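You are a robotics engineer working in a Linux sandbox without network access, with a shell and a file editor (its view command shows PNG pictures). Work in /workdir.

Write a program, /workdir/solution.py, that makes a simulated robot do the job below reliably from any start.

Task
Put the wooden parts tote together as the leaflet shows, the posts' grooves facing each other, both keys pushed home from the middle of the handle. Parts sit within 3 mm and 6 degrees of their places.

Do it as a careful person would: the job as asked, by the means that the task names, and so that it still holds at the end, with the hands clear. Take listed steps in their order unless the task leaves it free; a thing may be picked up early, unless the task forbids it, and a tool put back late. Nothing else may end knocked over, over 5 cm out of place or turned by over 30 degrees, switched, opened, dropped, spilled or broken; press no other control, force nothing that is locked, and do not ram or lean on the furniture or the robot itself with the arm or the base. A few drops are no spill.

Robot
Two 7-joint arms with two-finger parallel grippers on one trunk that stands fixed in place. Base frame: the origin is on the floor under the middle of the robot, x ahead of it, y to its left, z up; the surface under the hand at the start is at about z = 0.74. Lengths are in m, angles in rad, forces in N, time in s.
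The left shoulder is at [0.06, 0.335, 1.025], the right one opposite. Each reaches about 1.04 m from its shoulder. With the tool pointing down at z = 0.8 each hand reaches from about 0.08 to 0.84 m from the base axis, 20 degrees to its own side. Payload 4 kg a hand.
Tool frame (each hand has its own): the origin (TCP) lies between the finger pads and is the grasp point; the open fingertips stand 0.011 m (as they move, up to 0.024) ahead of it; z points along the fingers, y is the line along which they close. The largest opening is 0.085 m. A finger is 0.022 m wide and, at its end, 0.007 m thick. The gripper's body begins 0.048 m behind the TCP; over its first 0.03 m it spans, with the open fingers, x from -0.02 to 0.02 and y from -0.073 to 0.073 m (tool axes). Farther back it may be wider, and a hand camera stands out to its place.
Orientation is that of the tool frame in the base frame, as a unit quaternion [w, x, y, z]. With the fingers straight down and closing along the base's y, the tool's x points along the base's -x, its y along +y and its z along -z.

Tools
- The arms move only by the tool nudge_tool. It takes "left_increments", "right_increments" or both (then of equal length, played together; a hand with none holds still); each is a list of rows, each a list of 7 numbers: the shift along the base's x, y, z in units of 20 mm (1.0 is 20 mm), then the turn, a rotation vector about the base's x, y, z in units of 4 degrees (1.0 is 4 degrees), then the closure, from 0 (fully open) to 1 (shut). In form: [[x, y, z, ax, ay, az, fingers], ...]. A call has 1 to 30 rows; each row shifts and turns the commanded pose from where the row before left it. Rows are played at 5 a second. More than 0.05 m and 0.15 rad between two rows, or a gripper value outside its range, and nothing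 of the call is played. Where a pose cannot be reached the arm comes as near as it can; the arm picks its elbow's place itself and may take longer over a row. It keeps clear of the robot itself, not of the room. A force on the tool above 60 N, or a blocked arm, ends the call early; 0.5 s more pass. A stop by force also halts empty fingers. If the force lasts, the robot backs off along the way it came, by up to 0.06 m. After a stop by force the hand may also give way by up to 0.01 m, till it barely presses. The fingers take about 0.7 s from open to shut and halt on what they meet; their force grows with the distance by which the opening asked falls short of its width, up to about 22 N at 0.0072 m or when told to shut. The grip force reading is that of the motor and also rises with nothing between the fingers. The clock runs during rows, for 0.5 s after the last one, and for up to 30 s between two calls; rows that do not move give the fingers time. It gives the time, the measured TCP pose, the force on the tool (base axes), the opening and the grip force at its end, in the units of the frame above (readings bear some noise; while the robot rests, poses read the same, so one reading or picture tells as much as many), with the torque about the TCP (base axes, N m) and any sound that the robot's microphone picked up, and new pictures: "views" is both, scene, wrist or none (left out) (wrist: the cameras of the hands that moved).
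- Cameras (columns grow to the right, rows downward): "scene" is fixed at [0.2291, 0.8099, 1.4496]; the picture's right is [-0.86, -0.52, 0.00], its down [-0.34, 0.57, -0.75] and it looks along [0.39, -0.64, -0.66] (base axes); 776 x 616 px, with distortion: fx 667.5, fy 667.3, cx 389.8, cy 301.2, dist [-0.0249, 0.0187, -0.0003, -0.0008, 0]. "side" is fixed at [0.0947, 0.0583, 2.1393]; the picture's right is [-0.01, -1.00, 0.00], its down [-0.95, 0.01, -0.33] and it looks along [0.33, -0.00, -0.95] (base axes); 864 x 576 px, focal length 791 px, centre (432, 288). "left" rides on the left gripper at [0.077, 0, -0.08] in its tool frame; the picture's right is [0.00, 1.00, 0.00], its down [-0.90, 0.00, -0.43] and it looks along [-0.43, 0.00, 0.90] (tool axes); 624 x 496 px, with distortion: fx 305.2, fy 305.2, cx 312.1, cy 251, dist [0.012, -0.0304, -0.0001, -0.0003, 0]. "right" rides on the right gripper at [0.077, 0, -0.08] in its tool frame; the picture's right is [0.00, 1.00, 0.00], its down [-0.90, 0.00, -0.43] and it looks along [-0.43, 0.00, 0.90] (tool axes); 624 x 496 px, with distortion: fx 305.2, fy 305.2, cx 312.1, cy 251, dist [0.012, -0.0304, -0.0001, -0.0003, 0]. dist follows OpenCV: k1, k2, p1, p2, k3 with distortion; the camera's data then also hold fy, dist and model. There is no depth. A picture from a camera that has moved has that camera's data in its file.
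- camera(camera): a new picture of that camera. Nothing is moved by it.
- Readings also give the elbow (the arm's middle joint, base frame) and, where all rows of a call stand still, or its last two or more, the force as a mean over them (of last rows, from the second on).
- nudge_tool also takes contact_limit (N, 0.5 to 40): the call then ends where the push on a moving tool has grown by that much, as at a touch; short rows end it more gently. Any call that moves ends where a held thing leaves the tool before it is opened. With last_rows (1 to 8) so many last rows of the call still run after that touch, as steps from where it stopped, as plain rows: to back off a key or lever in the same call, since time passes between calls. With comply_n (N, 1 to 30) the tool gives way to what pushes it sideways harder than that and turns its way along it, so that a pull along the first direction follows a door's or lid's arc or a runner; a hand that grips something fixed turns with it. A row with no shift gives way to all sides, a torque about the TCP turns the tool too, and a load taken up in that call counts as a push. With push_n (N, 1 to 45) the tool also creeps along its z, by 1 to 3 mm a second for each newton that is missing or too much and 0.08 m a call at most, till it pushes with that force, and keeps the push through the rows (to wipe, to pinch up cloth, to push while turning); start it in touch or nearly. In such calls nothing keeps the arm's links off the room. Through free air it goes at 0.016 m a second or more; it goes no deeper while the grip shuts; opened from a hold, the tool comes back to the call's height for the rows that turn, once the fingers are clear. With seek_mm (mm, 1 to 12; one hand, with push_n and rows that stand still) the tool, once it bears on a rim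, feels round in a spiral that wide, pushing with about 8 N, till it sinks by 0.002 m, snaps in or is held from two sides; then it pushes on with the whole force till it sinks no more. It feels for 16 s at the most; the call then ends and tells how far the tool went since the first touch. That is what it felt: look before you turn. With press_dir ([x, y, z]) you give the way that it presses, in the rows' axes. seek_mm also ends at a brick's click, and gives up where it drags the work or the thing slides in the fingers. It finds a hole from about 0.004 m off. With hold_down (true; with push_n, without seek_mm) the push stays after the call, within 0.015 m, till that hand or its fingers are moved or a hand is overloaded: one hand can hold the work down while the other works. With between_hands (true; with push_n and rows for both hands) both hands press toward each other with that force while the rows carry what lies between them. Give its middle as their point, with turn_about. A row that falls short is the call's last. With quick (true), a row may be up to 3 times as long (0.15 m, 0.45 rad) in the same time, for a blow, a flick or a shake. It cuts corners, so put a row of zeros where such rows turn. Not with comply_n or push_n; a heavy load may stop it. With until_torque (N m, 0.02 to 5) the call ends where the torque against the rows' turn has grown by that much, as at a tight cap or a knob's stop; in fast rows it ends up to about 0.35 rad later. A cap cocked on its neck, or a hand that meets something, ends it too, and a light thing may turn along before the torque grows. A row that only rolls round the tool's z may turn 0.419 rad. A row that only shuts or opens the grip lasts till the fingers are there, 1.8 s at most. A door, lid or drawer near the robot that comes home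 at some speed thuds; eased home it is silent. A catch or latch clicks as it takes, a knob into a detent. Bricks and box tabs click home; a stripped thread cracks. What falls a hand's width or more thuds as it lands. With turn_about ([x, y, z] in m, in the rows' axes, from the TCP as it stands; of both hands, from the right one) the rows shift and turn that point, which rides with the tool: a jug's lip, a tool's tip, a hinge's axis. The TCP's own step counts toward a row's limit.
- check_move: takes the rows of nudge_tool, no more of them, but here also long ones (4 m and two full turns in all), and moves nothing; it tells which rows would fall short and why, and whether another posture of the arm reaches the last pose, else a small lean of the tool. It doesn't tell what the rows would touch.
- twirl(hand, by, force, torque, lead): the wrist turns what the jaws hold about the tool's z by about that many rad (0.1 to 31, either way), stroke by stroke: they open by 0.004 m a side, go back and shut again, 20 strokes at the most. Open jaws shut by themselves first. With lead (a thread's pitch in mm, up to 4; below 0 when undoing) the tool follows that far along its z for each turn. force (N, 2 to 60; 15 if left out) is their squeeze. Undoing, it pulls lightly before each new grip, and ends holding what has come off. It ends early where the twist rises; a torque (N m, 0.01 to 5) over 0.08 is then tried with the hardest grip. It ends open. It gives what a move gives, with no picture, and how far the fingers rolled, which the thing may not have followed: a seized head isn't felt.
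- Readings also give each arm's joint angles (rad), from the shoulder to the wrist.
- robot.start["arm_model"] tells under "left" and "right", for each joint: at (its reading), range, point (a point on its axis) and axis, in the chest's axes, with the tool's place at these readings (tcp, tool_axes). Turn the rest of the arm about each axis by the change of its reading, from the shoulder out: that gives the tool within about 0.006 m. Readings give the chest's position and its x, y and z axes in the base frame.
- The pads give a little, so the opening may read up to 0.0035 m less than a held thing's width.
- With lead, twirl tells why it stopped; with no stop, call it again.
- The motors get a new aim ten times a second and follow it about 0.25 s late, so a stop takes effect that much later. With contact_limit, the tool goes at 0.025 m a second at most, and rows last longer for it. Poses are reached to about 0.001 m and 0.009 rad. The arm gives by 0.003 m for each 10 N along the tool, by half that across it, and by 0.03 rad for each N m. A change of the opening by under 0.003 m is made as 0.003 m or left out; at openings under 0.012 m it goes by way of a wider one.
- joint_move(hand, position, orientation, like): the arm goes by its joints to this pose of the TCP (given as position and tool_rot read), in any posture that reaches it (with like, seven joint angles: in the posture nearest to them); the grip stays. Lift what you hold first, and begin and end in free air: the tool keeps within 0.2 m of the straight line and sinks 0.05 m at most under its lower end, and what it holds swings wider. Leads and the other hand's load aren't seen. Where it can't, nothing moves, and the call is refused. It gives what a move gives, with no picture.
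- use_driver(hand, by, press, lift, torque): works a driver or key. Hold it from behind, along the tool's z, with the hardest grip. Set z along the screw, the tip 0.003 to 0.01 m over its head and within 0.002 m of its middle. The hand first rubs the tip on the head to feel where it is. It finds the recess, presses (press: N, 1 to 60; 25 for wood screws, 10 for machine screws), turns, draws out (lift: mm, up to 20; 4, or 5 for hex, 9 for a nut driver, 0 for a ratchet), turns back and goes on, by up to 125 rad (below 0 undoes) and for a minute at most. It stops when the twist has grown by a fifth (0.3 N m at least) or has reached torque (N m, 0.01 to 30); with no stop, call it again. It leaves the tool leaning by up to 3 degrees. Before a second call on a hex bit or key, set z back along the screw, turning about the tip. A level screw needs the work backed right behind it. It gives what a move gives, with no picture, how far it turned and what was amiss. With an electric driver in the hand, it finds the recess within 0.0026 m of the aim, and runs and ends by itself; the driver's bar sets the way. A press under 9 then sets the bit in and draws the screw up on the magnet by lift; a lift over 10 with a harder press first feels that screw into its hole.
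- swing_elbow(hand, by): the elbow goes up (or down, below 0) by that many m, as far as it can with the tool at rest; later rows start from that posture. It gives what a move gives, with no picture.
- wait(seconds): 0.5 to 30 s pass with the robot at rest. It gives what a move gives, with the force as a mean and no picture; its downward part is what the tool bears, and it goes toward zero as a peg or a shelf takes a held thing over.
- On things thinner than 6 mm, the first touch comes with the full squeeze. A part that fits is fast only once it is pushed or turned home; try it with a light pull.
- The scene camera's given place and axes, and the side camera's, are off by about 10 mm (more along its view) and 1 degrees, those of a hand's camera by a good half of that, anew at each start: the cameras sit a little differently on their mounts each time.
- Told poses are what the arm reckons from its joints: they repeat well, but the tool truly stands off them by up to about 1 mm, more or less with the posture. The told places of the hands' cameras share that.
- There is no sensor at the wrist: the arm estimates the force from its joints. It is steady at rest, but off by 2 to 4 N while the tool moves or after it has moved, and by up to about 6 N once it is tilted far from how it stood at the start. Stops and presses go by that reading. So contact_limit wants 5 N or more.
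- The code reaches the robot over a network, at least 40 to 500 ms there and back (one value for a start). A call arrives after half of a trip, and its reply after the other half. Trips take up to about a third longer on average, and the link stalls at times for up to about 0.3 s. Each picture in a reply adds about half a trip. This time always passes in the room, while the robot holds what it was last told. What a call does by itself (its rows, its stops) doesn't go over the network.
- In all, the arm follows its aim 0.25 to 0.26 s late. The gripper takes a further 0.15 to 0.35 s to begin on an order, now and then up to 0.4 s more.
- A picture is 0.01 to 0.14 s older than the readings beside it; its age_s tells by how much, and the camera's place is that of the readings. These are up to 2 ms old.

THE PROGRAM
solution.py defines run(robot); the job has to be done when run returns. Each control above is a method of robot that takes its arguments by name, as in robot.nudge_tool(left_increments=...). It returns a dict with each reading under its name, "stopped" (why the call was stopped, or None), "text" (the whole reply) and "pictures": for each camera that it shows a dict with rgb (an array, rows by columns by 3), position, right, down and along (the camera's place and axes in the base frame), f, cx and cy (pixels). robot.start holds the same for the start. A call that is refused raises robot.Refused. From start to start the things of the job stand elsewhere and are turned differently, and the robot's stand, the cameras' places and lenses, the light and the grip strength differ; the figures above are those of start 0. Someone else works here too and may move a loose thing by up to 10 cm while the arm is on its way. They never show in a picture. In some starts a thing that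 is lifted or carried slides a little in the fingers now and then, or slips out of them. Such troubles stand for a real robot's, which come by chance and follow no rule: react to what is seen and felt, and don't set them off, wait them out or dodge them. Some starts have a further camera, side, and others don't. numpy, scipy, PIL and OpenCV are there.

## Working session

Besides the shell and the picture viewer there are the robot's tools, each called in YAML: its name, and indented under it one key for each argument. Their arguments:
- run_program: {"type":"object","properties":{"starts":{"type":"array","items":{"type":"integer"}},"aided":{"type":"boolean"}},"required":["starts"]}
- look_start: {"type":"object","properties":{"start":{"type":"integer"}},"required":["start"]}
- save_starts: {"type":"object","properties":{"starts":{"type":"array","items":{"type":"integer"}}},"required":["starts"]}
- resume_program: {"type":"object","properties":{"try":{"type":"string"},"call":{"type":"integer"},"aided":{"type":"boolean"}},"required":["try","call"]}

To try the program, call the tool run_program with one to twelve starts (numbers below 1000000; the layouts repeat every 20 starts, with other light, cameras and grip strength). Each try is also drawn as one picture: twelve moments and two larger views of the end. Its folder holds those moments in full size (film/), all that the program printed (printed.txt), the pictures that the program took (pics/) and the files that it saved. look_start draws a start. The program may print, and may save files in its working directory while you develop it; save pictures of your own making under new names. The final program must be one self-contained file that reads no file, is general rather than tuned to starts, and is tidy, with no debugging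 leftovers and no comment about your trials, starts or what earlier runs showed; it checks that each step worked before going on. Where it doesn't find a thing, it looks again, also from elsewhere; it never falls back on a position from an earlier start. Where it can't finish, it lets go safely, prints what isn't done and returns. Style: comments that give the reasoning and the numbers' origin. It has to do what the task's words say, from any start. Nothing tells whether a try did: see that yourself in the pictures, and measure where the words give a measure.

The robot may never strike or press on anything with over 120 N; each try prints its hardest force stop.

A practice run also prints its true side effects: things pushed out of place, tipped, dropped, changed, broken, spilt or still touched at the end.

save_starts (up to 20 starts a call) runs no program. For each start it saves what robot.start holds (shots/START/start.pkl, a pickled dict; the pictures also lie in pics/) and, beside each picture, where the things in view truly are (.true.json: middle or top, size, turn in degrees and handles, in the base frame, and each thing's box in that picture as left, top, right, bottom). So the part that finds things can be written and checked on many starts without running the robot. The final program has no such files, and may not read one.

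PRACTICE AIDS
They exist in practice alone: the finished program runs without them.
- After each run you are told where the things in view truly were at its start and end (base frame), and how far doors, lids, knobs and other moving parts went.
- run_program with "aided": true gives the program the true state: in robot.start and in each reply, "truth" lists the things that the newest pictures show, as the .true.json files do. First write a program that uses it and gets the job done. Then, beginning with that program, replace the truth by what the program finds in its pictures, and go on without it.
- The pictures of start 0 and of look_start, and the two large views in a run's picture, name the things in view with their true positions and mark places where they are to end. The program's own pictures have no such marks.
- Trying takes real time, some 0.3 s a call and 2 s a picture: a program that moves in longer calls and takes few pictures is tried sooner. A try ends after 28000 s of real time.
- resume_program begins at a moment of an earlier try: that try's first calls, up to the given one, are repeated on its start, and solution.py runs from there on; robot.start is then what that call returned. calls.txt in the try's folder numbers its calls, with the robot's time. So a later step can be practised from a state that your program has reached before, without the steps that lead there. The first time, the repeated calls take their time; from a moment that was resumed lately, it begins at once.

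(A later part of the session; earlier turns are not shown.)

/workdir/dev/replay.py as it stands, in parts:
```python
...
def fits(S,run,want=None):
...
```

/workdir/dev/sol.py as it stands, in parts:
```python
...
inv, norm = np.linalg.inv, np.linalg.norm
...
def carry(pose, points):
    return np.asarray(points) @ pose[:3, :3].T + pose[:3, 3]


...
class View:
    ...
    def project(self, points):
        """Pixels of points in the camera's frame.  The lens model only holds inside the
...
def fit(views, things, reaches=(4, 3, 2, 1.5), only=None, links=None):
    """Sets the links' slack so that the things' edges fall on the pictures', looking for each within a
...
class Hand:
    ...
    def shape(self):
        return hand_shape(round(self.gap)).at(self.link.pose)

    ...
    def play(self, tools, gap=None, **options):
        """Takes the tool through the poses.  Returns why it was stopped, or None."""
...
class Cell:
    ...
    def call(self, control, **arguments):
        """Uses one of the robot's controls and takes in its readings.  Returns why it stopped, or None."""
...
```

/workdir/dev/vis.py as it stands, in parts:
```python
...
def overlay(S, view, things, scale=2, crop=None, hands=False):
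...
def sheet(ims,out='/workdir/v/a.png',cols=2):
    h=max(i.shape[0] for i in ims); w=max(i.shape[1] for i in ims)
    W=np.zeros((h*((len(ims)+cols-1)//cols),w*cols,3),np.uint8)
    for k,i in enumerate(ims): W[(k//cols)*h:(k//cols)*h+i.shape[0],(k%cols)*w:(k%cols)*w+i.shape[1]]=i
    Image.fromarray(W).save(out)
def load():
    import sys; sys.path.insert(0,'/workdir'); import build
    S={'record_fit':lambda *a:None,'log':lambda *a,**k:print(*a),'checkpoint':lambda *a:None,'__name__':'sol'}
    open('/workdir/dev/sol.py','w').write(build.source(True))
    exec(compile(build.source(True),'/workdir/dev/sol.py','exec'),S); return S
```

run_program:
  starts: [2,4,5,8,13,18]

```text
start 2: the program ran to its end; ended at 1084 s after 623 calls; force stops 0; side effects: none; picture: runs/011_start2/film.png
truly, at the start (base frame, m): grooved post middle [0.435, -0.22, 0.807], turned -90.0 degrees; grooved post middle [0.435, -0.28, 0.807], turned 0.0 degrees; grooved post middle [0.435, -0.34, 0.807], turned -90.0 degrees; grooved post middle [0.435, -0.4, 0.807], turned -180.0 degrees; long divider middle [0.665, 0.255, 0.787], turned -90.0 degrees; tall end panel middle [0.665, -0.235, 0.839], turned -90.0 degrees; side panel middle [0.61, 0.255, 0.793], turned -90.0 degrees; top rail middle [0.485, 0.255, 0.766], turned -90.0 degrees; handle key middle [0.517, -0.332, 0.762], turned 137.0 degrees; tall end panel middle [0.665, -0.375, 0.839], turned -90.0 degrees; side panel middle [0.555, 0.255, 0.793], turned -90.0 degrees; top rail middle [0.425, 0.255, 0.766], turned -90.0 degrees; handle key middle [0.485, -0.469, 0.748], turned 42.0 degrees; short divider middle [0.6, -0.235, 0.784], turned -90.0 degrees; short divider middle [0.6, -0.375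, 0.784], turned -90.0 degrees; short divider middle [0.535, -0.235, 0.784], turned -90.0 degrees
truly, at the end (base frame, m): grooved post middle [0.504, -0.135, 0.812], turned 0.0 degrees; grooved post middle [0.504, 0.075, 0.811], turned -89.0 degrees; grooved post middle [0.627, 0.076, 0.812], turned -180.0 degrees; grooved post middle [0.626, -0.135, 0.812], turned 90.0 degrees; long divider middle [0.564, -0.03, 0.799], turned 90.0 degrees; tall end panel middle [0.565, -0.135, 0.857], turned -180.0 degrees; side panel middle [0.504, -0.03, 0.811], turned 90.0 degrees; top rail middle [0.49, -0.031, 0.853], turned -83.0 degrees; handle key middle [0.517, -0.332, 0.762], turned 137.0 degrees; tall end panel middle [0.564, 0.075, 0.857], turned -180.0 degrees; side panel middle [0.627, -0.03, 0.812], turned 90.0 degrees; top rail middle [0.622, -0.03, 0.862], turned 94.0 degrees; handle key middle [0.41, -0.007, 0.762], turned 150.0 degrees; short divider middle [0.564, -0.03, 0.802], turned 0.0 degrees; short divider middle [0.564, -0.081, 0.802], turned 0.0 degrees; short divider middle [0.564, 0.021, 0.802], turned -180.0 degrees
Setback: the key would not go in.
Setback: the key has slid too far in the fingers.
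Setback: the left hand fell short.
Setback: the left hand fell short.
Setback: the left hand fell short.
Setback: the left hand fell short.
Setback: the left hand fell short.
Setback: the left hand fell short.
Setback: the left hand fell short.
Stopped: a key could not be set in.
Not set in: key, key

start 4: the program ran to its end; ended at 320 s after 178 calls; force stops 0; side effects: none; picture: runs/011_start4/film.png
truly, at the start (base frame, m): grooved post middle [0.335, -0.22, 0.807], turned -90.0 degrees; grooved post middle [0.335, -0.28, 0.807], turned 0.0 degrees; grooved post middle [0.335, -0.34, 0.807], turned -90.0 degrees; grooved post middle [0.335, -0.4, 0.807], turned -180.0 degrees; long divider middle [0.565, 0.255, 0.787], turned -90.0 degrees; tall end panel middle [0.565, -0.235, 0.839], turned -90.0 degrees; side panel middle [0.51, 0.255, 0.793], turned -90.0 degrees; top rail middle [0.385, 0.255, 0.766], turned -90.0 degrees; handle key middle [0.436, -0.345, 0.762], turned 0.0 degrees; tall end panel middle [0.565, -0.375, 0.839], turned -90.0 degrees; side panel middle [0.455, 0.255, 0.793], turned -90.0 degrees; top rail middle [0.325, 0.255, 0.766], turned -90.0 degrees; handle key middle [0.429, -0.408, 0.762], turned 29.0 degrees; short divider middle [0.5, -0.235, 0.784], turned -90.0 degrees; short divider middle [0.5, -0.375, 0.784], turned -90.0 degrees; short divider middle [0.435, -0.235, 0.784], turned -90.0 degrees
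truly, at the end (base frame, m): grooved post middle [0.525, 0.075, 0.811], turned -179.0 degrees; grooved post middle [0.525, -0.135, 0.811], turned 90.0 degrees; grooved post middle [0.405, -0.135, 0.811], turned 0.0 degrees; grooved post middle [0.405, 0.075, 0.811], turned -90.0 degrees; long divider middle [0.465, -0.03, 0.799], turned 90.0 degrees; tall end panel middle [0.565, -0.235, 0.839], turned -90.0 degrees; side panel middle [0.51, 0.255, 0.793], turned -90.0 degrees; top rail middle [0.385, 0.255, 0.766], turned -90.0 degrees; handle key middle [0.436, -0.345, 0.762], turned 0.0 degrees; tall end panel middle [0.565, -0.375, 0.839], turned -90.0 degrees; side panel middle [0.455, 0.255, 0.793], turned -90.0 degrees; top rail middle [0.325, 0.255, 0.766], turned -90.0 degrees; handle key middle [0.429, -0.408, 0.762], turned 29.0 degrees; short divider middle [0.5, -0.235, 0.784], turned -90.0 degrees; short divider middle [0.5, -0.375, 0.784], turned -90.0 degrees; short divider middle [0.435, -0.235, 0.784], turned -90.0 degrees
Setback: the right hand has no clear way.
Setback: the right hand has no clear way.
Setback: the right hand has no clear way.
Setback: the right hand has no clear way.
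Setback: the right hand has no clear way.
Setback: the right hand has no clear way.
Setback: the right hand has no clear way.
Setback: the right hand has no clear way.
Setback: the right hand has no clear way.
Setback: the right hand has no clear way.
Stopped: a end panel could not be set in.
Not set in: end panel, end panel, side panel, side panel, short divider, short divider, short divider, top rail, top rail, handle, key, key

start 5: the program ran to its end; ended at 1223 s after 741 calls; force stops 0; side effects: none; picture: runs/011_start5/film.png
truly, at the start (base frame, m): grooved post middle [0.435, -0.17, 0.807], turned -90.0 degrees; grooved post middle [0.435, -0.23, 0.807], turned 0.0 degrees; grooved post middle [0.435, -0.29, 0.807], turned -90.0 degrees; grooved post middle [0.435, -0.35, 0.807], turned -180.0 degrees; long divider middle [0.665, 0.305, 0.787], turned -90.0 degrees; tall end panel middle [0.665, -0.185, 0.839], turned -90.0 degrees; side panel middle [0.61, 0.305, 0.793], turned -90.0 degrees; top rail middle [0.485, 0.305, 0.766], turned -90.0 degrees; handle key middle [0.536, -0.295, 0.762], turned 0.0 degrees; tall end panel middle [0.665, -0.325, 0.839], turned -90.0 degrees; side panel middle [0.555, 0.305, 0.793], turned -90.0 degrees; top rail middle [0.425, 0.305, 0.766], turned -90.0 degrees; handle key middle [0.434, -0.412, 0.748], turned -94.0 degrees; short divider middle [0.6, -0.185, 0.784], turned -90.0 degrees; short divider middle [0.6, -0.325, 0.784], turned -90.0 degrees; short divider middle [0.535, -0.185, 0.784], turned -90.0 degrees
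truly, at the end (base frame, m): grooved post middle [0.505, -0.085, 0.811], turned -1.0 degrees; grooved post middle [0.505, 0.126, 0.811], turned -90.0 degrees; grooved post middle [0.626, 0.126, 0.811], turned 180.0 degrees; grooved post middle [0.625, -0.085, 0.811], turned 90.0 degrees; long divider middle [0.565, 0.02, 0.799], turned 90.0 degrees; tall end panel middle [0.566, -0.085, 0.857], turned 180.0 degrees; side panel middle [0.505, 0.021, 0.811], turned 90.0 degrees; top rail middle [0.626, 0.02, 0.856], turned 90.0 degrees; handle key middle [0.536, -0.295, 0.762], turned 0.0 degrees; tall end panel middle [0.566, 0.126, 0.857], turned 180.0 degrees; side panel middle [0.625, 0.02, 0.811], turned -90.0 degrees; top rail middle [0.506, 0.02, 0.856], turned -90.0 degrees; handle key middle [0.434, -0.412, 0.748], turned -94.0 degrees; short divider middle [0.565, 0.02, 0.802], turned 0.0 degrees; short divider middle [0.565, -0.031, 0.802], turned 0.0 degrees; short divider middle [0.566, 0.072, 0.802], turned -180.0 degrees
Setback: the handle would not go in.
Setback: stopped in row 13 (right hand): the arm was blocked (upper arm on something outside); the commanded pose is now the measured one.
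Setback: the handle would not go in.
Setback: stopped in row 13 (right hand): the arm was blocked (upper arm on something outside); the commanded pose is now the measured one.
Setback: the handle would not go in.
Setback: stopped in row 13 (right hand): the arm was blocked (upper arm on something outside); the commanded pose is now the measured one.
Setback: the handle would not go in.
Setback: stopped in row 13 (right hand): the arm was blocked (upper arm on something outside); the commanded pose is now the measured one.
Setback: the handle would not go in.
Setback: stopped in row 12 (right hand): the arm was blocked (upper arm on something outside); the commanded pose is now the measured one.
Stopped: a handle could not be set in.
Not set in: handle, key, key

start 8: the program ran to its end; ended at 1475 s after 836 calls; force stops 0; side effects: none; picture: runs/011_start8/film.png
truly, at the start (base frame, m): grooved post middle [0.535, -0.17, 0.807], turned -90.0 degrees; grooved post middle [0.535, -0.23, 0.807], turned 0.0 degrees; grooved post middle [0.535, -0.29, 0.807], turned -90.0 degrees; grooved post middle [0.535, -0.35, 0.807], turned -180.0 degrees; long divider middle [0.765, 0.305, 0.787], turned -90.0 degrees; tall end panel middle [0.765, -0.185, 0.839], turned -90.0 degrees; side panel middle [0.71, 0.305, 0.793], turned -90.0 degrees; top rail middle [0.585, 0.305, 0.766], turned -90.0 degrees; handle key middle [0.636, -0.295, 0.762], turned 0.0 degrees; tall end panel middle [0.765, -0.325, 0.839], turned -90.0 degrees; side panel middle [0.655, 0.305, 0.793], turned -90.0 degrees; top rail middle [0.525, 0.305, 0.766], turned -90.0 degrees; handle key middle [0.494, -0.4, 0.757], turned 139.0 degrees; short divider middle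 [0.7, -0.185, 0.784], turned -90.0 degrees; short divider middle [0.7, -0.325, 0.784], turned -90.0 degrees; short divider middle [0.635, -0.185, 0.784], turned -90.0 degrees
truly, at the end (base frame, m): grooved post middle [0.605, -0.086, 0.811], turned 1.0 degrees; grooved post middle [0.604, 0.124, 0.811], turned -90.0 degrees; grooved post middle [0.724, 0.126, 0.825], turned -175.0 degrees; grooved post middle [0.725, -0.086, 0.812], turned 90.0 degrees; long divider middle [0.664, 0.018, 0.799], turned -90.0 degrees; tall end panel middle [0.664, 0.124, 0.857], turned -179.0 degrees; side panel middle [0.604, 0.018, 0.811], turned -90.0 degrees; top rail middle [0.595, 0.018, 0.856], turned 96.0 degrees; handle key middle [0.636, -0.295, 0.762], turned 0.0 degrees; tall end panel middle [0.665, -0.086, 0.857], turned 0.0 degrees; side panel middle [0.725, 0.019, 0.811], turned -90.0 degrees; top rail middle [0.719, 0.017, 0.87], turned -87.0 degrees; handle key middle [0.496, -0.051, 0.762], turned -92.0 degrees; short divider middle [0.664, 0.019, 0.802], turned -179.0 degrees; short divider middle [0.664, -0.032, 0.802], turned 0.0 degrees; short divider middle [0.664, 0.07, 0.802], turned -179.0 degrees
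Setback: the key would not go in.
Setback: the key would not go in.
Setback: the key would not go in.
Setback: the key would not go in.
Setback: the key would not go in.
Setback: the left hand fell short.
Setback: the key has slid too far in the fingers.
Stopped: a key could not be set in.
Not set in: key, key

start 13: the program ran to its end; ended at 660 s after 294 calls; force stops 0; side effects: none; picture: runs/011_start13/film.png
truly, at the start (base frame, m): grooved post middle [0.335, -0.17, 0.807], turned -90.0 degrees; grooved post middle [0.335, -0.23, 0.807], turned 0.0 degrees; grooved post middle [0.335, -0.29, 0.807], turned -90.0 degrees; grooved post middle [0.335, -0.35, 0.807], turned -180.0 degrees; long divider middle [0.565, 0.305, 0.787], turned -90.0 degrees; tall end panel middle [0.565, -0.185, 0.839], turned -90.0 degrees; side panel middle [0.51, 0.305, 0.793], turned -90.0 degrees; top rail middle [0.385, 0.305, 0.766], turned -90.0 degrees; handle key middle [0.415, -0.284, 0.762], turned 161.0 degrees; tall end panel middle [0.565, -0.325, 0.839], turned -90.0 degrees; side panel middle [0.455, 0.305, 0.793], turned -90.0 degrees; top rail middle [0.325, 0.305, 0.766], turned -90.0 degrees; handle key middle [0.377, -0.416, 0.748], turned -41.0 degrees; short divider middle [0.5, -0.185, 0.784], turned -90.0 degrees; short divider middle [0.5, -0.325, 0.784], turned -90.0 degrees; short divider middle [0.435, -0.185, 0.784], turned -90.0 degrees
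truly, at the end (base frame, m): grooved post middle [0.405, 0.125, 0.811], turned -90.0 degrees; grooved post middle [0.525, 0.126, 0.811], turned -180.0 degrees; grooved post middle [0.405, -0.085, 0.811], turned 0.0 degrees; grooved post middle [0.525, -0.085, 0.811], turned 90.0 degrees; long divider middle [0.465, 0.02, 0.799], turned 90.0 degrees; tall end panel middle [0.55, 0.032, 0.774], turned -158.0 degrees; side panel middle [0.51, 0.305, 0.793], turned -90.0 degrees; top rail middle [0.385, 0.305, 0.766], turned -90.0 degrees; handle key middle [0.415, -0.284, 0.762], turned 161.0 degrees; tall end panel middle [0.465, 0.126, 0.857], turned 180.0 degrees; side panel middle [0.455, 0.305, 0.793], turned -90.0 degrees; top rail middle [0.325, 0.305, 0.766], turned -90.0 degrees; handle key middle [0.377, -0.416, 0.748], turned -41.0 degrees; short divider middle [0.5, -0.185, 0.784], turned -90.0 degrees; short divider middle [0.5, -0.325, 0.784], turned -90.0 degrees; short divider middle [0.435, -0.185, 0.784], turned -90.0 degrees
Setback: the end panel slipped out of the fingers.
Setback: the left hand has no clear way.
Setback: the left hand has no clear way.
Setback: the left hand has no clear way.
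Setback: the left hand has no clear way.
Setback: the left hand has no clear way.
Setback: the left hand has no clear way.
Setback: the left hand has no clear way.
Setback: the left hand has no clear way.
Setback: the left hand has no clear way.
Stopped: a end panel could not be set in.
Not set in: end panel, side panel, side panel, short divider, short divider, short divider, top rail, top rail, handle, key, key

start 18: the program ran to its end; ended at 1147 s after 622 calls; force stops 0; side effects: none; picture: runs/011_start18/film.png
truly, at the start (base frame, m): grooved post middle [0.385, -0.12, 0.807], turned -90.0 degrees; grooved post middle [0.385, -0.18, 0.807], turned 0.0 degrees; grooved post middle [0.385, -0.24, 0.807], turned -90.0 degrees; grooved post middle [0.385, -0.3, 0.807], turned -180.0 degrees; long divider middle [0.615, 0.355, 0.787], turned -90.0 degrees; tall end panel middle [0.615, -0.135, 0.839], turned -90.0 degrees; side panel middle [0.56, 0.355, 0.793], turned -90.0 degrees; top rail middle [0.435, 0.355, 0.766], turned -90.0 degrees; handle key middle [0.464, -0.234, 0.762], turned 178.0 degrees; tall end panel middle [0.615, -0.275, 0.839], turned -90.0 degrees; side panel middle [0.505, 0.355, 0.793], turned -90.0 degrees; top rail middle [0.375, 0.355, 0.766], turned -90.0 degrees; handle key middle [0.486, -0.305, 0.762], turned 0.0 degrees; short divider middle [0.55, -0.135, 0.784], turned -90.0 degrees; short divider middle [0.55, -0.275, 0.784], turned -90.0 degrees; short divider middle [0.485, -0.135, 0.784], turned -90.0 degrees
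truly, at the end (base frame, m): grooved post middle [0.455, -0.034, 0.812], turned 0.0 degrees; grooved post middle [0.452, 0.185, 0.826], turned -81.0 degrees; grooved post middle [0.577, 0.183, 0.825], turned 171.0 degrees; grooved post middle [0.575, -0.034, 0.812], turned 90.0 degrees; long divider middle [0.515, 0.071, 0.799], turned 90.0 degrees; tall end panel middle [0.515, -0.033, 0.857], turned -180.0 degrees; side panel middle [0.454, 0.072, 0.811], turned 91.0 degrees; top rail middle [0.617, 0.05, 0.81], turned -114.0 degrees; handle key middle [0.464, -0.234, 0.762], turned 177.0 degrees; tall end panel middle [0.512, 0.184, 0.857], turned -179.0 degrees; side panel middle [0.575, 0.072, 0.811], turned -90.0 degrees; top rail middle [0.4, 0.044, 0.758], turned 92.0 degrees; handle key middle [0.486, -0.305, 0.762], turned 0.0 degrees; short divider middle [0.515, 0.07, 0.802], turned 0.0 degrees; short divider middle [0.515, 0.019, 0.802], turned 0.0 degrees; short divider middle [0.515, 0.121, 0.802], turned -180.0 degrees
Setback: the short divider would not go in.
Setback: the short divider would not go in.
Setback: stopped in row 16 (right hand): the arm was blocked (upper arm on something outside); the commanded pose is now the measured one.
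Setback: stopped in row 15 (right hand): the arm was blocked (upper arm on something outside); the commanded pose is now the measured one.
Setback: the key has slid too far in the fingers.
Traceback (most recent call last):
  File "<string>", line 3, in _f
  File "solution.py", line 1911, in fetch
    raise Trouble(f'no hand can take a {seat.kind.name} where it lies')
<run_path>.Trouble: no hand can take a key where it lies

During handling of the above exception, another exception occurred:

Traceback (most recent call last):
  File "solution.py", line 2021, in run
    _run(_Robot(robot))
    ~~~~^^^^^^^^^^^^^^^
  File "solution.py", line 1964, in run
    stage()
    ~~~~~^^
  File "solution.py", line 1949, in build
    self.fill(seat)
    ~~~~~~~~~^^^^^^
  File "solution.py", line 1933, in fill
    self.fetch(seat)
    ~~~~~~~~~~^^^^^^
  File "<string>", line 6, in _f
SystemError: no hand can take a key where it lies
```

```bash
cd /workdir/runs; sed -n '1~8p' /tmp/mem.txt | cut -c1-120 | head -20; for s in 2 4 5 8 13 18; do tail -1 011_start$s/log.txt; grep -h leaflet 011_start$s/log.txt; done; grep -h -E 'PLAN|SITS|TROUBLE|SOUND|FOUND|LAY|HANDOVER' 011_start2/log.txt | cut -c1-170
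```

```text
20:46:21 Mem: 3984 301 3619 13 284 3683 0.22 0.30 0.24 2/126 3664
20:49:01 Mem: 3984 1267 2575 13 363 2717 0.70 0.54 0.35 2/159 3769
20:51:41 Mem: 3984 1295 2465 13 446 2689 0.43 0.51 0.37 2/159 3818
20:54:22 Mem: 3984 1144 2632 13 431 2840 0.50 0.52 0.39 3/154 3879
20:57:02 Mem: 3984 1167 2574 13 467 2817 0.34 0.42 0.37 1/154 3929
20:59:42 Mem: 3984 1175 2577 13 457 2809 0.68 0.50 0.40 2/153 3977
21:02:22 Mem: 3984 952 2764 13 493 3032 0.24 0.41 0.38 3/149 4039
21:05:02 Mem: 3984 1009 2752 13 449 2974 0.19 0.31 0.35 3/149 4087
21:07:42 Mem: 3984 1019 2722 13 470 2965 0.12 0.24 0.31 2/148 4136
21:10:22 Mem: 3984 1028 2695 13 488 2956 0.16 0.21 0.29 1/148 4185
21:13:02 Mem: 3984 1030 2737 13 445 2954 0.13 0.17 0.26 2/147 4233
21:15:42 Mem: 3984 736 3004 13 471 3248 0.18 0.17 0.24 2/141 4284
21:18:22 Mem: 3984 715 3114 13 383 3269 0.02 0.11 0.20 2/139 4356
21:21:03 Mem: 3984 532 3448 13 231 3452 0.09 0.08 0.17 1/132 4416
21:23:43 Mem: 3984 527 3485 13 192 3457 0.03 0.06 0.15 2/131 4464
21:26:23 Mem: 3984 524 3495 13 178 3460 0.04 0.04 0.12 2/131 4512
21:29:03 Mem: 3984 527 3490 13 180 3457 0.04 0.03 0.10 2/131 4560
21:31:43 Mem: 3984 526 3492 13 178 3458 0.05 0.03 0.08 1/130 4608
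 623 1083.5 END real 1716 cpu 86
  28   82.3 leaflet [  9.7 -26.7] 2.4 0.23
 178  320.4 END real 413 cpu 35
  27   77.5 leaflet [ -2.7 -17.4] 1.6 0.58
 741 1222.5 END real 1898 cpu 89
  27   83.8 leaflet [-20.1 -24.8] -0.3 0.18
 836 1475.2 END real 2734 cpu 101
  30   93.0 leaflet [-2.8  3. ] -4.1 0.81
 294  660.2 END real 815 cpu 105
  27   80.8 leaflet [15.5 40.9] -6.0 0.42
 622 1146.9 END real 1714 cpu 91
  27   74.5 leaflet [  5.4 -13.7] 3.6 0.81
  28   82.3 PLAN post [ 60. 105.] right from [-130. -310.] tool z [-0.21  0.   -0.98] y [0. 1. 0.] at [ 2.  0. 92.]
  53  125.4   SITS 0.93 0.86 0.51 [-0.74  0.6  -0.7 ] [0.24 0.45 0.03]
  53  125.4 PLAN post [  60. -105.] right from [-130. -370.] tool z [ 0.  0. -1.] y [-1.  0.  0.] at [ 0.  0. 90.]
 105  193.1   SITS 0.91 0.81 0.32 [ 0.32  0.92 -0.37] [0.32 0.05 0.02]
 105  193.1 PLAN post [-60. 105.] right from [-130. -250.] tool z [ 0.  0. -1.] y [1. 0. 0.] at [ 0.  0. 90.]
 130  238.5   SITS 0.96 0.39 0.42 [-0.03  0.15 -0.36] [ 0.1   0.19 -0.36]
 130  238.5 PLAN post [ -60. -105.] right from [-130. -190.] tool z [ 0.  0. -1.] y [1. 0. 0.] at [ 0.  0. 90.]
 156  278.2   SITS 0.86 0.72 1.41 [ 0.28  0.81 -0.64] [ 0.54 -0.2  -1.29]
 156  278.2 PLAN long divider [0. 0.] left from [100. 285.] tool z [ 0.  0. -1.] y [1. 0. 0.] at [ 0.  0. 62.]
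 183  326.1   SITS 0.81 0.9 0.42 [-0.18  0.58  0.69] [-0.    0.35  0.22]
 183  326.1 PLAN end panel [  0. 105.] right from [ 100. -345.] tool z [ 0.    0.21 -0.98] y [1. 0. 0.] at [  0.  -3. 166.]
 210  378.2   SITS 0.87 0.56 0.47 [-0.02  0.61 -0.53] [0.29 0.01 0.38]
 210  378.2 PLAN end panel [   0. -105.] right from [ 100. -205.] tool z [ 0.  0. -1.] y [1. 0. 0.] at [  0.   0. 164.]
 235  422.6   SITS 0.92 0.92 0.89 [ 1.46  0.35 -0.3 ] [ 0.08 -0.42  0.78]
 235  422.6 PLAN side panel [60.  0.] left from [-10. 285.] tool z [ 0.    0.21 -0.98] y [1. 0. 0.] at [ 0. -3. 76.]
 264  477.7   SITS 0.97 1.64 2.18 [-3.02 -0.02 -0.57] [0.04 2.18 0.02]
 264  477.7 PLAN side panel [-60.   0.] left from [ 45. 285.] tool z [ 0.  0. -1.] y [1. 0. 0.] at [ 0.  0. 74.]
 294  536.4   SITS 0.95 0.85 0.51 [-0.64  0.72 -0.03] [-0.09  0.43  0.26]
 294  536.4 PLAN short divider [ 0. 51.] right from [ -30. -205.] tool z [ 0.    0.21 -0.98] y [1. 0. 0.] at [  0. -38.  67.]
 320  587.6   SITS 0.95 0.63 0.56 [-0.16 -0.61  0.51] [-0.55 -0.06 -0.12]
 320  587.6 PLAN short divider [  0. -51.] right from [  35. -345.] tool z [ 0.   -0.21 -0.98] y [-1.  0.  0.] at [ 0. 38. 67.]
 343  632.1   SITS 0.92 1.07 0.4 [ 0.19 -0.88  0.41] [ 0.07  0.35 -0.19]
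 343  632.1 PLAN short divider [0. 0.] right from [  35. -205.] tool z [ 0.  0. -1.] y [-1.  0.  0.] at [ 0. 19. 65.]
 368  680.5   SITS 0.95 0.62 0.4 [-0.7   0.14  0.34] [ 0.1   0.37 -0.12]
 368  680.5 PLAN top rail [60.  0.] left from [-140.  285.] tool z [ 0.    0.21 -0.98] y [-1.  0.  0.] at [ 0. -2. 22.]
 396  735.1   SITS 0.76 0.28 0.38 [-0.22 -0.13  0.12] [-0.28 -0.19 -0.16]
 396  735.1 PLAN top rail [-60.   0.] left from [-80. 285.] tool z [ 0.    0.21 -0.98] y [-1.  0.  0.] at [ 0. -2. 22.]
 424  788.3   SITS 0.79 0.71 1.93 [ 0.26 -0.67  0.24] [-0.12 -1.92 -0.16]
 424  788.3 PLAN handle [0. 0.] right from [-155.    0.] tool z [ 0.  0. -1.] y [1. 0. 0.] at [ 0.  0. 19.]
 451  838.6   SITS 0.81 0.37 0.75 [-0.27  0.1   0.01] [-0.07 -0.74  0.08]
 464  871.6 FOUND key [ -85.1 -443.2  -14.1] up [0.02 0.   1.  ] heading 43
 464  871.6 PLAN key [  0. 102.] right from [ -85. -443.] tool z [ 0.  0. -1.] y [1. 0. 0.] at [  0. -13.  27.]
 534  960.7 TROUBLE the key would not go in
 567  998.9 TROUBLE the key has slid too far in the fingers
 569 1002.3 LAY right [-150.   20.    0.] up [0. 0. 1.]
 576 1020.5 PLAN key [  0. 102.] left from [-150.   20.] tool z [ 0.  0. -1.] y [-1.  0.  0.] at [  0. -18.  27.]
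 581 1034.1 TROUBLE the left hand fell short
 583 1035.8 PLAN key [  0. 102.] left from [-150.   20.] tool z [ 0.  0. -1.] y [-1.  0.  0.] at [  0. -18.  27.]
 587 1040.4 TROUBLE the left hand fell short
 589 1042.0 PLAN key [  0. 102.] left from [-150.   20.] tool z [ 0.  0. -1.] y [-1.  0.  0.] at [  0. -18.  27.]
 593 1046.8 TROUBLE the left hand fell short
 595 1048.5 PLAN key [  0. 102.] left from [-150.   20.] tool z [ 0.  0. -1.] y [-1.  0.  0.] at [  0. -18.  27.]
 599 1053.1 TROUBLE the left hand fell short
 601 1054.8 PLAN key [  0. 102.] left from [-150.   20.] tool z [ 0.  0. -1.] y [-1.  0.  0.] at [  0. -18.  27.]
 605 1059.5 TROUBLE the left hand fell short
 607 1061.2 PLAN key [  0. 102.] left from [-150.   20.] tool z [ 0.  0. -1.] y [-1.  0.  0.] at [  0. -18.  27.]
 611 1065.9 TROUBLE the left hand fell short
 613 1067.5 PLAN key [  0. 102.] left from [-150.   20.] tool z [ 0.  0. -1.] y [-1.  0.  0.] at [  0. -18.  27.]
 617 1072.3 TROUBLE the left hand fell short
```

View /workdir/runs/011_start2/film.png

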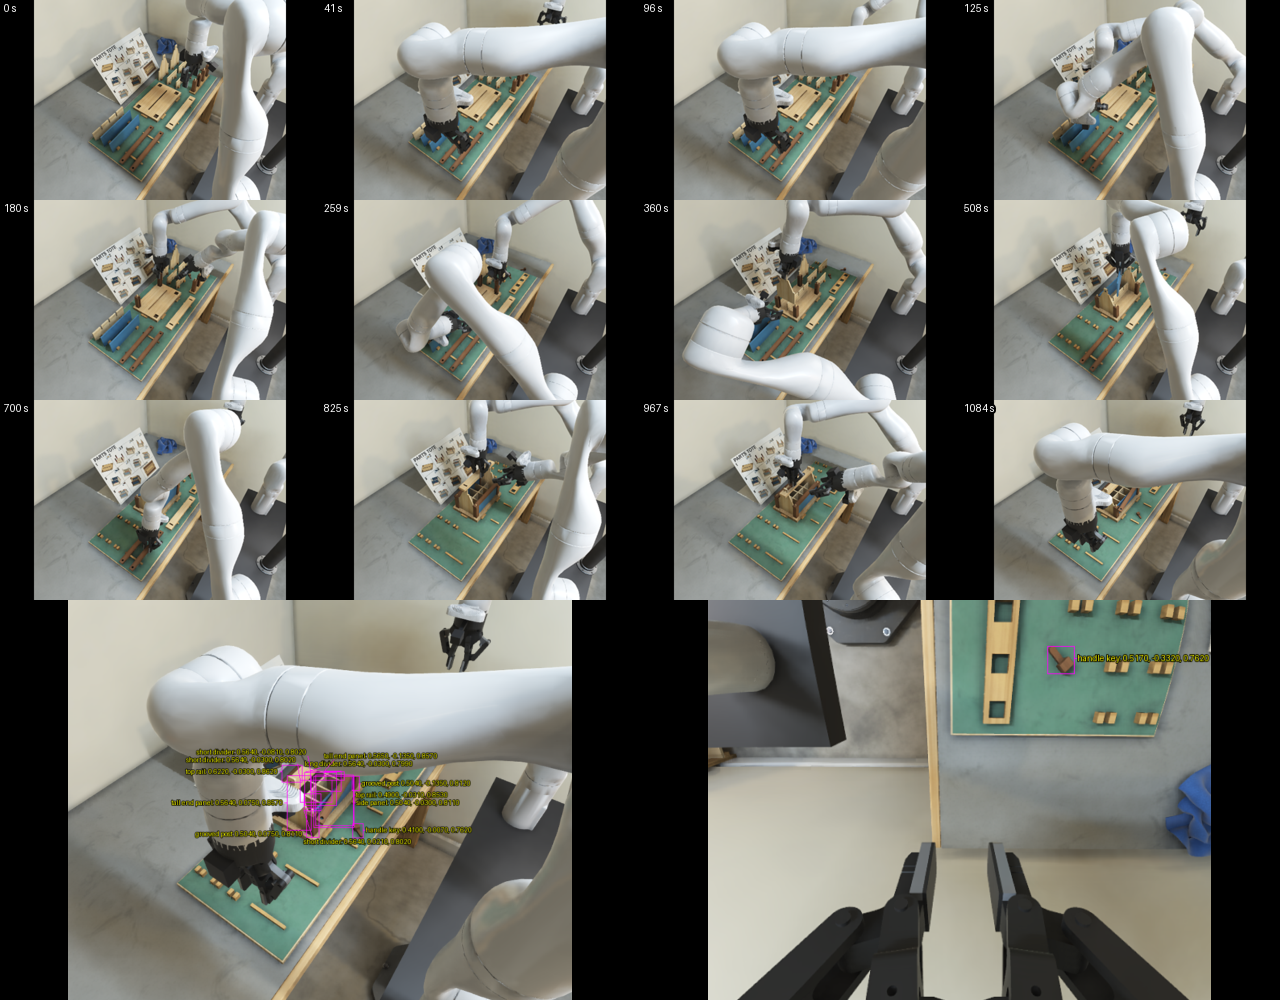

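```bash
cd /workdir/runs; awk '$1>=465 && $1<=500' 011_start2/log.txt | grep -v 'borne out\|slide' | cut -c1-200; cd ../dev; cat > show.py <<'E'
"""show.py run scale crop(px or 0) call...: overlays of the last fit at those calls, centred on the held/last part"""
import vis,replay,numpy as np,sys
S=vis.load(); globals().update({k:v for k,v in S.items() if k[:2]!='__'})
run,scale,crop=sys.argv[1],float(sys.argv[2]),int(sys.argv[3]); plain='plain' in sys.argv; calls=[int(a) for a in sys.argv[4:] if a.isdigit()]
cols=int(([a[5:] for a in sys.argv if a[:5]=='cols=']+[2])[0])
last={}
for n,o in replay.fits(S,run,lambda n:n in calls): last[n]=o
ims=[]
for n in calls:
    views,things,reaches,only=last[n]
    if only!='locate': fit(views,things,reaches,only)
    part=only if isinstance(only,Thing) else next((t for t in things if len(t.links)==3 and t.links[0].play[0]>0 and t.links[0] is not things[0].links[0]),things[-1])
    for v in views:
        im=cv2.resize(np.array(v.picture['rgb']),None,fx=scale,fy=scale,interpolation=cv2.INTER_CUBIC) if plain else vis.overlay(S,v,things,scale)
        if crop:
            c=v.project(carry(inv(v.pose),reaches[1] if only=='locate' else carry(part.pose,part.kind.shape.corners.mean((0,1)))))*scale
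            h=int(crop*scale/2); u,w=np.clip(c,h,np.array(im.shape[1::-1])-h).astype(int); im=im[w-h:w+h,u-h:u+h]
        ims.append(im)
vis.sheet(ims,cols=cols)
E
```

```text
 465  879.5    play right 1  err [-0.2  0.8  0.1] 0.27 F [-0.9  1.6  0.2] gap 36.1 swivel -12 roll -33 
 466  881.9    play right 9  err [-0.6  0.9 -0.1] 0.34 F [-1.4  0.7  0.1] gap 36.1 swivel 1 roll -59 
 467  881.9   pick look [-0.31  0.1  -0.72] [ 1.63  1.04 -0.48] arm [-0.05 -0.14  0.34]
 468  884.9    play right 9 {'contact_limit': 8} err [-0.3 -0.1 -0.7] 0.36 F [-1.8  2.   0.3] gap 36.1 swivel 3 roll -61 
 469  886.5    play right 1  err [-0.2 -0.2 -0.4] 0.43 F [-1.6  2.5  0.2] gap 16.1 swivel 3 roll -62 
 470  887.5    play right 2 {'contact_limit': 20} err [-0.4  0.4  0.2] 0.0 F [-1.6  2.1 -1.3] gap 16.1 swivel 3 roll -62 
 472  895.3    play right 32  err [-0.2 -0.5  0.1] 0.4 F [-1.2  0.9 -0.2] gap 16.1 swivel 16 roll -46 
 473  897.0    play right 5 {'contact_limit': 10} err [ 0.2 -0.6  0. ] 0.17 F [-1.6  0.6  0.4] gap 16.1 swivel 16 roll -47 
 473  897.0   watch 15 doubt [0.21, 0.34] [-277.   -4.  101.]
 474  902.0    play left 18  err [ 0.2 -0.1  0.1] 0.23 F [ 1.1  0.  -1.4] gap 85.1 swivel 10 roll 66 
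 476  902.0   observe 0.62 moved [ 0.4  0.1 -0.9] [-0.1 -0.7  0. ] base [ 0.35 -0.03]
 477  904.1    play right 4 {'contact_limit': 15} err [ 0.4 -0.5  0.4] 0.32 F [-0.8  1.1 -0.8] gap 16.1 swivel 16 roll -46 
 479  904.1   observe 0.73 moved [ 0.3  0.  -0.4] [ 0.  -0.7  0. ] base [ 0.36 -0.44]
 480  906.1    play right 3  err [0.3 0.4 0.4] 0.33 F [-1.2  1.3 -0.5] gap 16.1 swivel 16 roll -47 
 480  906.1    poise [[0.07, 0.42, 0.34], [0.07, 0.39, 0.37]]
 481  908.1    play right 7 {'contact_limit': 6} err [ 0.  -0.8 -0.6] 0.14 F [-0.9  0.3 -1. ] gap 16.1 swivel 17 roll -46 
 481  908.1   pushed to 4 [[0.06, -0.8, -0.64], [0.06, -0.8, -0.65]] [-0.9  0.3 -1. ] False
 482  909.7    play right 9 {'contact_limit': 6} err [  0.4 -18.3  -0.2] 0.47 F [-1.  -0.2 -0.5] gap 16.1 swivel 16 roll -45 stopped in row 5 (right hand): the force on the tool changed by as much as 
 482  909.7   pushed to 26.2 [[0.65, -17.44, -0.47], [0.65, -17.4, -0.47]] [-1.  -0.2 -0.5] True
 484  909.7   observe 0.58 moved [ 0.3  0.  -0.4] [-0.  -0.5 -0.1] base [0.41 0.31]
 484  909.7   seen [[1.17, -17.05, -0.47], [1.17, -17.02, -0.45]]
 485  911.8    play right 4 {'contact_limit': 15} err [-0.7  1.7 -0.1] 0.74 F [-1.7  4.5 -0.9] gap 16.1 swivel 17 roll -46 
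 486  912.8    play right 2 {'contact_limit': 15} err [0.3 1.6 0.1] 0.51 F [-1.5  5.8 -0.6] gap 16.1 swivel 17 roll -46 
 488  912.8   observe 0.66 moved [-0.1  0.   0. ] [-0.  -0.3  0.1] base [ 0.3  -0.46]
 489  914.7    play right 3  err [0.4 0.1 0.2] 0.36 F [-1.3  4.7  0.4] gap 16.1 swivel 17 roll -47 
 489  914.7    poise [[0.26, 0.25, 0.45], [0.26, 0.22, 0.45]]
 490  916.0    play right 3  err [0.2 0.  0.2] 0.3 F [-1.7  4.5  0.9] gap 16.1 swivel 17 roll -47 
 490  916.0    poise [[0.02, 0.12, 0.39], [0.02, 0.09, 0.4]]
 491  918.0    play right 7 {'contact_limit': 6} err [-0.3 -0.9 -0.4] 0.22 F [-0.9  0.7 -0.2] gap 16.1 swivel 17 roll -47 
 491  918.0   pushed to 4 [[-0.41, -0.87, -0.37], [-0.41, -0.9, -0.38]] [-0.9  0.7 -0.2] False
 492  919.6    play right 9 {'contact_limit': 6} err [  0.6 -16.9   0.1] 0.22 F [-1.5 -0.1 -0.2] gap 16.1 swivel 17 roll -47 stopped in row 5 (right hand): the force on the tool changed by as much as 
 492  919.6   pushed to 26.2 [[0.33, -15.87, 0.03], [0.33, -15.9, 0.02]] [-1.5 -0.1 -0.2] True
 494  919.6   observe 0.63 moved [ 0.2 -0.  -0.3] [ 0.  -0.  -0.1] base [0.31 0.76]
 494  919.6   seen [[0.31, -16.89, -0.11], [0.31, -17.01, -0.11]]
 495  921.7    play right 4 {'contact_limit': 15} err [-0.7  2.  -0.1] 0.32 F [-0.8  5.9 -1. ] gap 16.1 swivel 17 roll -47 
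 496  922.8    play right 2 {'contact_limit': 15} err [-0.7  1.3 -0. ] 0.35 F [-0.5  6.3 -1.4] gap 16.1 swivel 16 roll -47 
 498  922.8   observe 0.66 moved [-0.2  0.   0.2] [ 0.  -0.2  0.1] base [0.21 0.44]
 499  924.7    play right 3  err [-0.3  0.6  1.1] 0.12 F [-0.3  5.   0. ] gap 16.1 swivel 16 roll -47 
 499  924.7    poise [[-0.32, 0.59, 0.98], [-0.32, 0.6, 0.98]]
 500  925.9    play right 3  err [-0.7  0.4  1.1] 0.22 F [-0.6  5.8 -0.1] gap 16.1 swivel 17 roll -47 
 500  925.9    poise [[-0.84, 0.4, 0.97], [-0.84, 0.39, 0.99]]
```

```bash
cd /workdir/dev; python3 show.py 011_start2 3 140 479 484 488 cols=3 >/dev/null; awk '$1>500 && $1<=580' ../runs/011_start2/log.txt | grep -v 'borne out\|slide\|poise \[' | grep -E 'pushed|seen|observe|stopped|SOUND' | cut -c1-140 | head -60
```

```text
 502  929.2   pushed to 4 [[0.52, -1.14, -0.66], [0.52, -1.09, -0.64]] [-1.8  2.1  2.5] False
 503  930.9    play right 9 {'contact_limit': 6} err [  0.9 -17.   -0.5] 0.41 F [-0.6  1.3  0.2] gap 16.1 swivel 17 roll -46 stopped in row 
 503  930.9   pushed to 26.2 [[1.0, -16.12, -0.78], [1.0, -16.09, -0.79]] [-0.6  1.3  0.2] True
 505  930.9   observe 0.67 moved [ 0.2  0.  -0.3] [-0.   0.1 -0.1] base [0.4  0.69]
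 505  930.9   seen [[0.83, -17.02, -0.38], [0.83, -17.08, -0.4]]
 509  934.0   observe 0.63 moved [-0.1 -0.1  0.1] [ 0.  -0.2  0.1] base [0.22 0.22]
 511  938.0   pushed to 4 [[-0.16, -0.65, -0.45], [-0.16, -0.65, -0.46]] [-0.9  2.1 -0.7] False
 512  939.7    play right 9 {'contact_limit': 6} err [  0.3 -17.   -0.3] 0.15 F [-0.2  0.6 -0.8] gap 16.1 swivel 17 roll -46 stopped in row 
 512  939.7   pushed to 26.2 [[0.22, -16.08, -0.41], [0.22, -16.08, -0.41]] [-0.2  0.6 -0.8] True
 514  939.7   observe 0.63 moved [ 0.1 -0.  -0.1] [-0.   0.  -0.1] base [0.21 0.82]
 514  939.7   seen [[0.14, -16.95, -0.3], [0.14, -17.04, -0.32]]
 518  942.9   observe 0.61 moved [-0.1  0.1  0.2] [-0.  -0.2  0. ] base [0.05 0.45]
 520  946.8   pushed to 4 [[-0.04, -1.28, -0.29], [-0.04, -1.26, -0.26]] [-0.2  0.8 -1.3] False
 521  948.6    play right 9 {'contact_limit': 6} err [  0.6 -16.8  -0.5] 0.24 F [-0.1 -0.7 -0.5] gap 16.1 swivel 17 roll -46 stopped in row 
 521  948.6   pushed to 26.2 [[0.61, -15.81, -0.54], [0.61, -15.79, -0.51]] [-0.1 -0.7 -0.5] True
 523  948.6   observe 0.62 moved [ 0.1 -0.  -0.1] [-0.  0. -0.] base [0.18 0.71]
 523  948.6   seen [[0.42, -17.03, -0.43], [0.42, -17.07, -0.41]]
 527  951.7   observe 0.63 moved [-0.2  0.   0.2] [ 0.  -0.2  0. ] base [0.09 0.53]
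 530  956.9   pushed to 4 [[0.13, -0.26, -0.91], [0.13, -0.25, -0.92]] [-0.7  0.8 -1.9] False
 531  958.6    play right 9 {'contact_limit': 6} err [  1.  -16.9  -0.5] 0.76 F [-2.  -0.6 -0.2] gap 16.1 swivel 17 roll -46 stopped in row 
 531  958.6   pushed to 26.2 [[1.13, -16.15, -1.02], [1.13, -16.13, -1.02]] [-2.  -0.6 -0.2] True
 533  958.6   observe 0.63 moved [ 0.2 -0.  -0.2] [ 0.   0.3 -0.1] base [0.22 1.1 ]
 533  958.6   seen [[1.16, -17.05, -0.4], [1.16, -17.08, -0.4]]
 542  974.3   observe 0.71 moved [-0.6  0.   0.7] [-0.1 -0.2  0. ] base [-0.28  0.98]
 545  976.4   observe 0.66 moved [ 0.5  0.  -0.6] [0.  0.3 0.1] base [-0.22  0.72]
 549  982.8   pushed to 4 [[-0.48, 0.14, 0.17], [-0.48, 0.14, 0.18]] [-0.5 -0.1 -1.3] False
 550  984.4    play right 9 {'contact_limit': 6} err [  0.3 -18.4   0.3] 0.13 F [ 0.  -0.4 -0.8] gap 16.1 swivel 17 roll -46 stopped in row 
 550  984.4   pushed to 26.2 [[0.31, -17.46, 0.18], [0.31, -17.46, 0.18]] [ 0.  -0.4 -0.8] True
 552  984.4   observe 0.61 moved [-0.  0. -0.] [ 0.   0.  -0.1] base [-0.31  1.02]
 552  984.4   seen [[0.46, -16.7, -0.24], [0.46, -16.72, -0.23]]
 556  987.5   observe 0.72 moved [ 0.1  0.  -0.1] [ 0. -0.  0.] base [-0.3   0.37]
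 560  993.7   pushed to 4 [[0.9, -1.85, -0.22], [0.9, -1.85, -0.24]] [-1.1 -0.7 -0.3] False
 561  995.6    play right 9 {'contact_limit': 6} err [  1.3 -15.1   0.1] 0.75 F [-0.8 -2.6  0.4] gap 16.1 swivel 16 roll -46 stopped in row 
 561  995.6   pushed to 26.2 [[1.34, -14.37, -0.42], [1.34, -14.37, -0.43]] [-0.8 -2.6  0.4] True
 563  995.6   observe 0.6 moved [-0.2  0.2  0.2] [-0.  -0.2 -0.1] base [-0.28  1.03]
 563  995.6   seen [[0.39, -14.49, -0.73], [0.39, -14.51, -0.76]]
 567  998.9   observe 0.64 moved [-0.  -0.2  0. ] [0.  0.  0.1] base [-0.24  0.27]
 574 1018.2    play right 14 {'contact_limit': 6} err [-0.3 -0.3  2.8] 0.99 F [-1.3  0.5 -0.1] gap 16.1 swivel 10 roll -101 stopped in row 1
```

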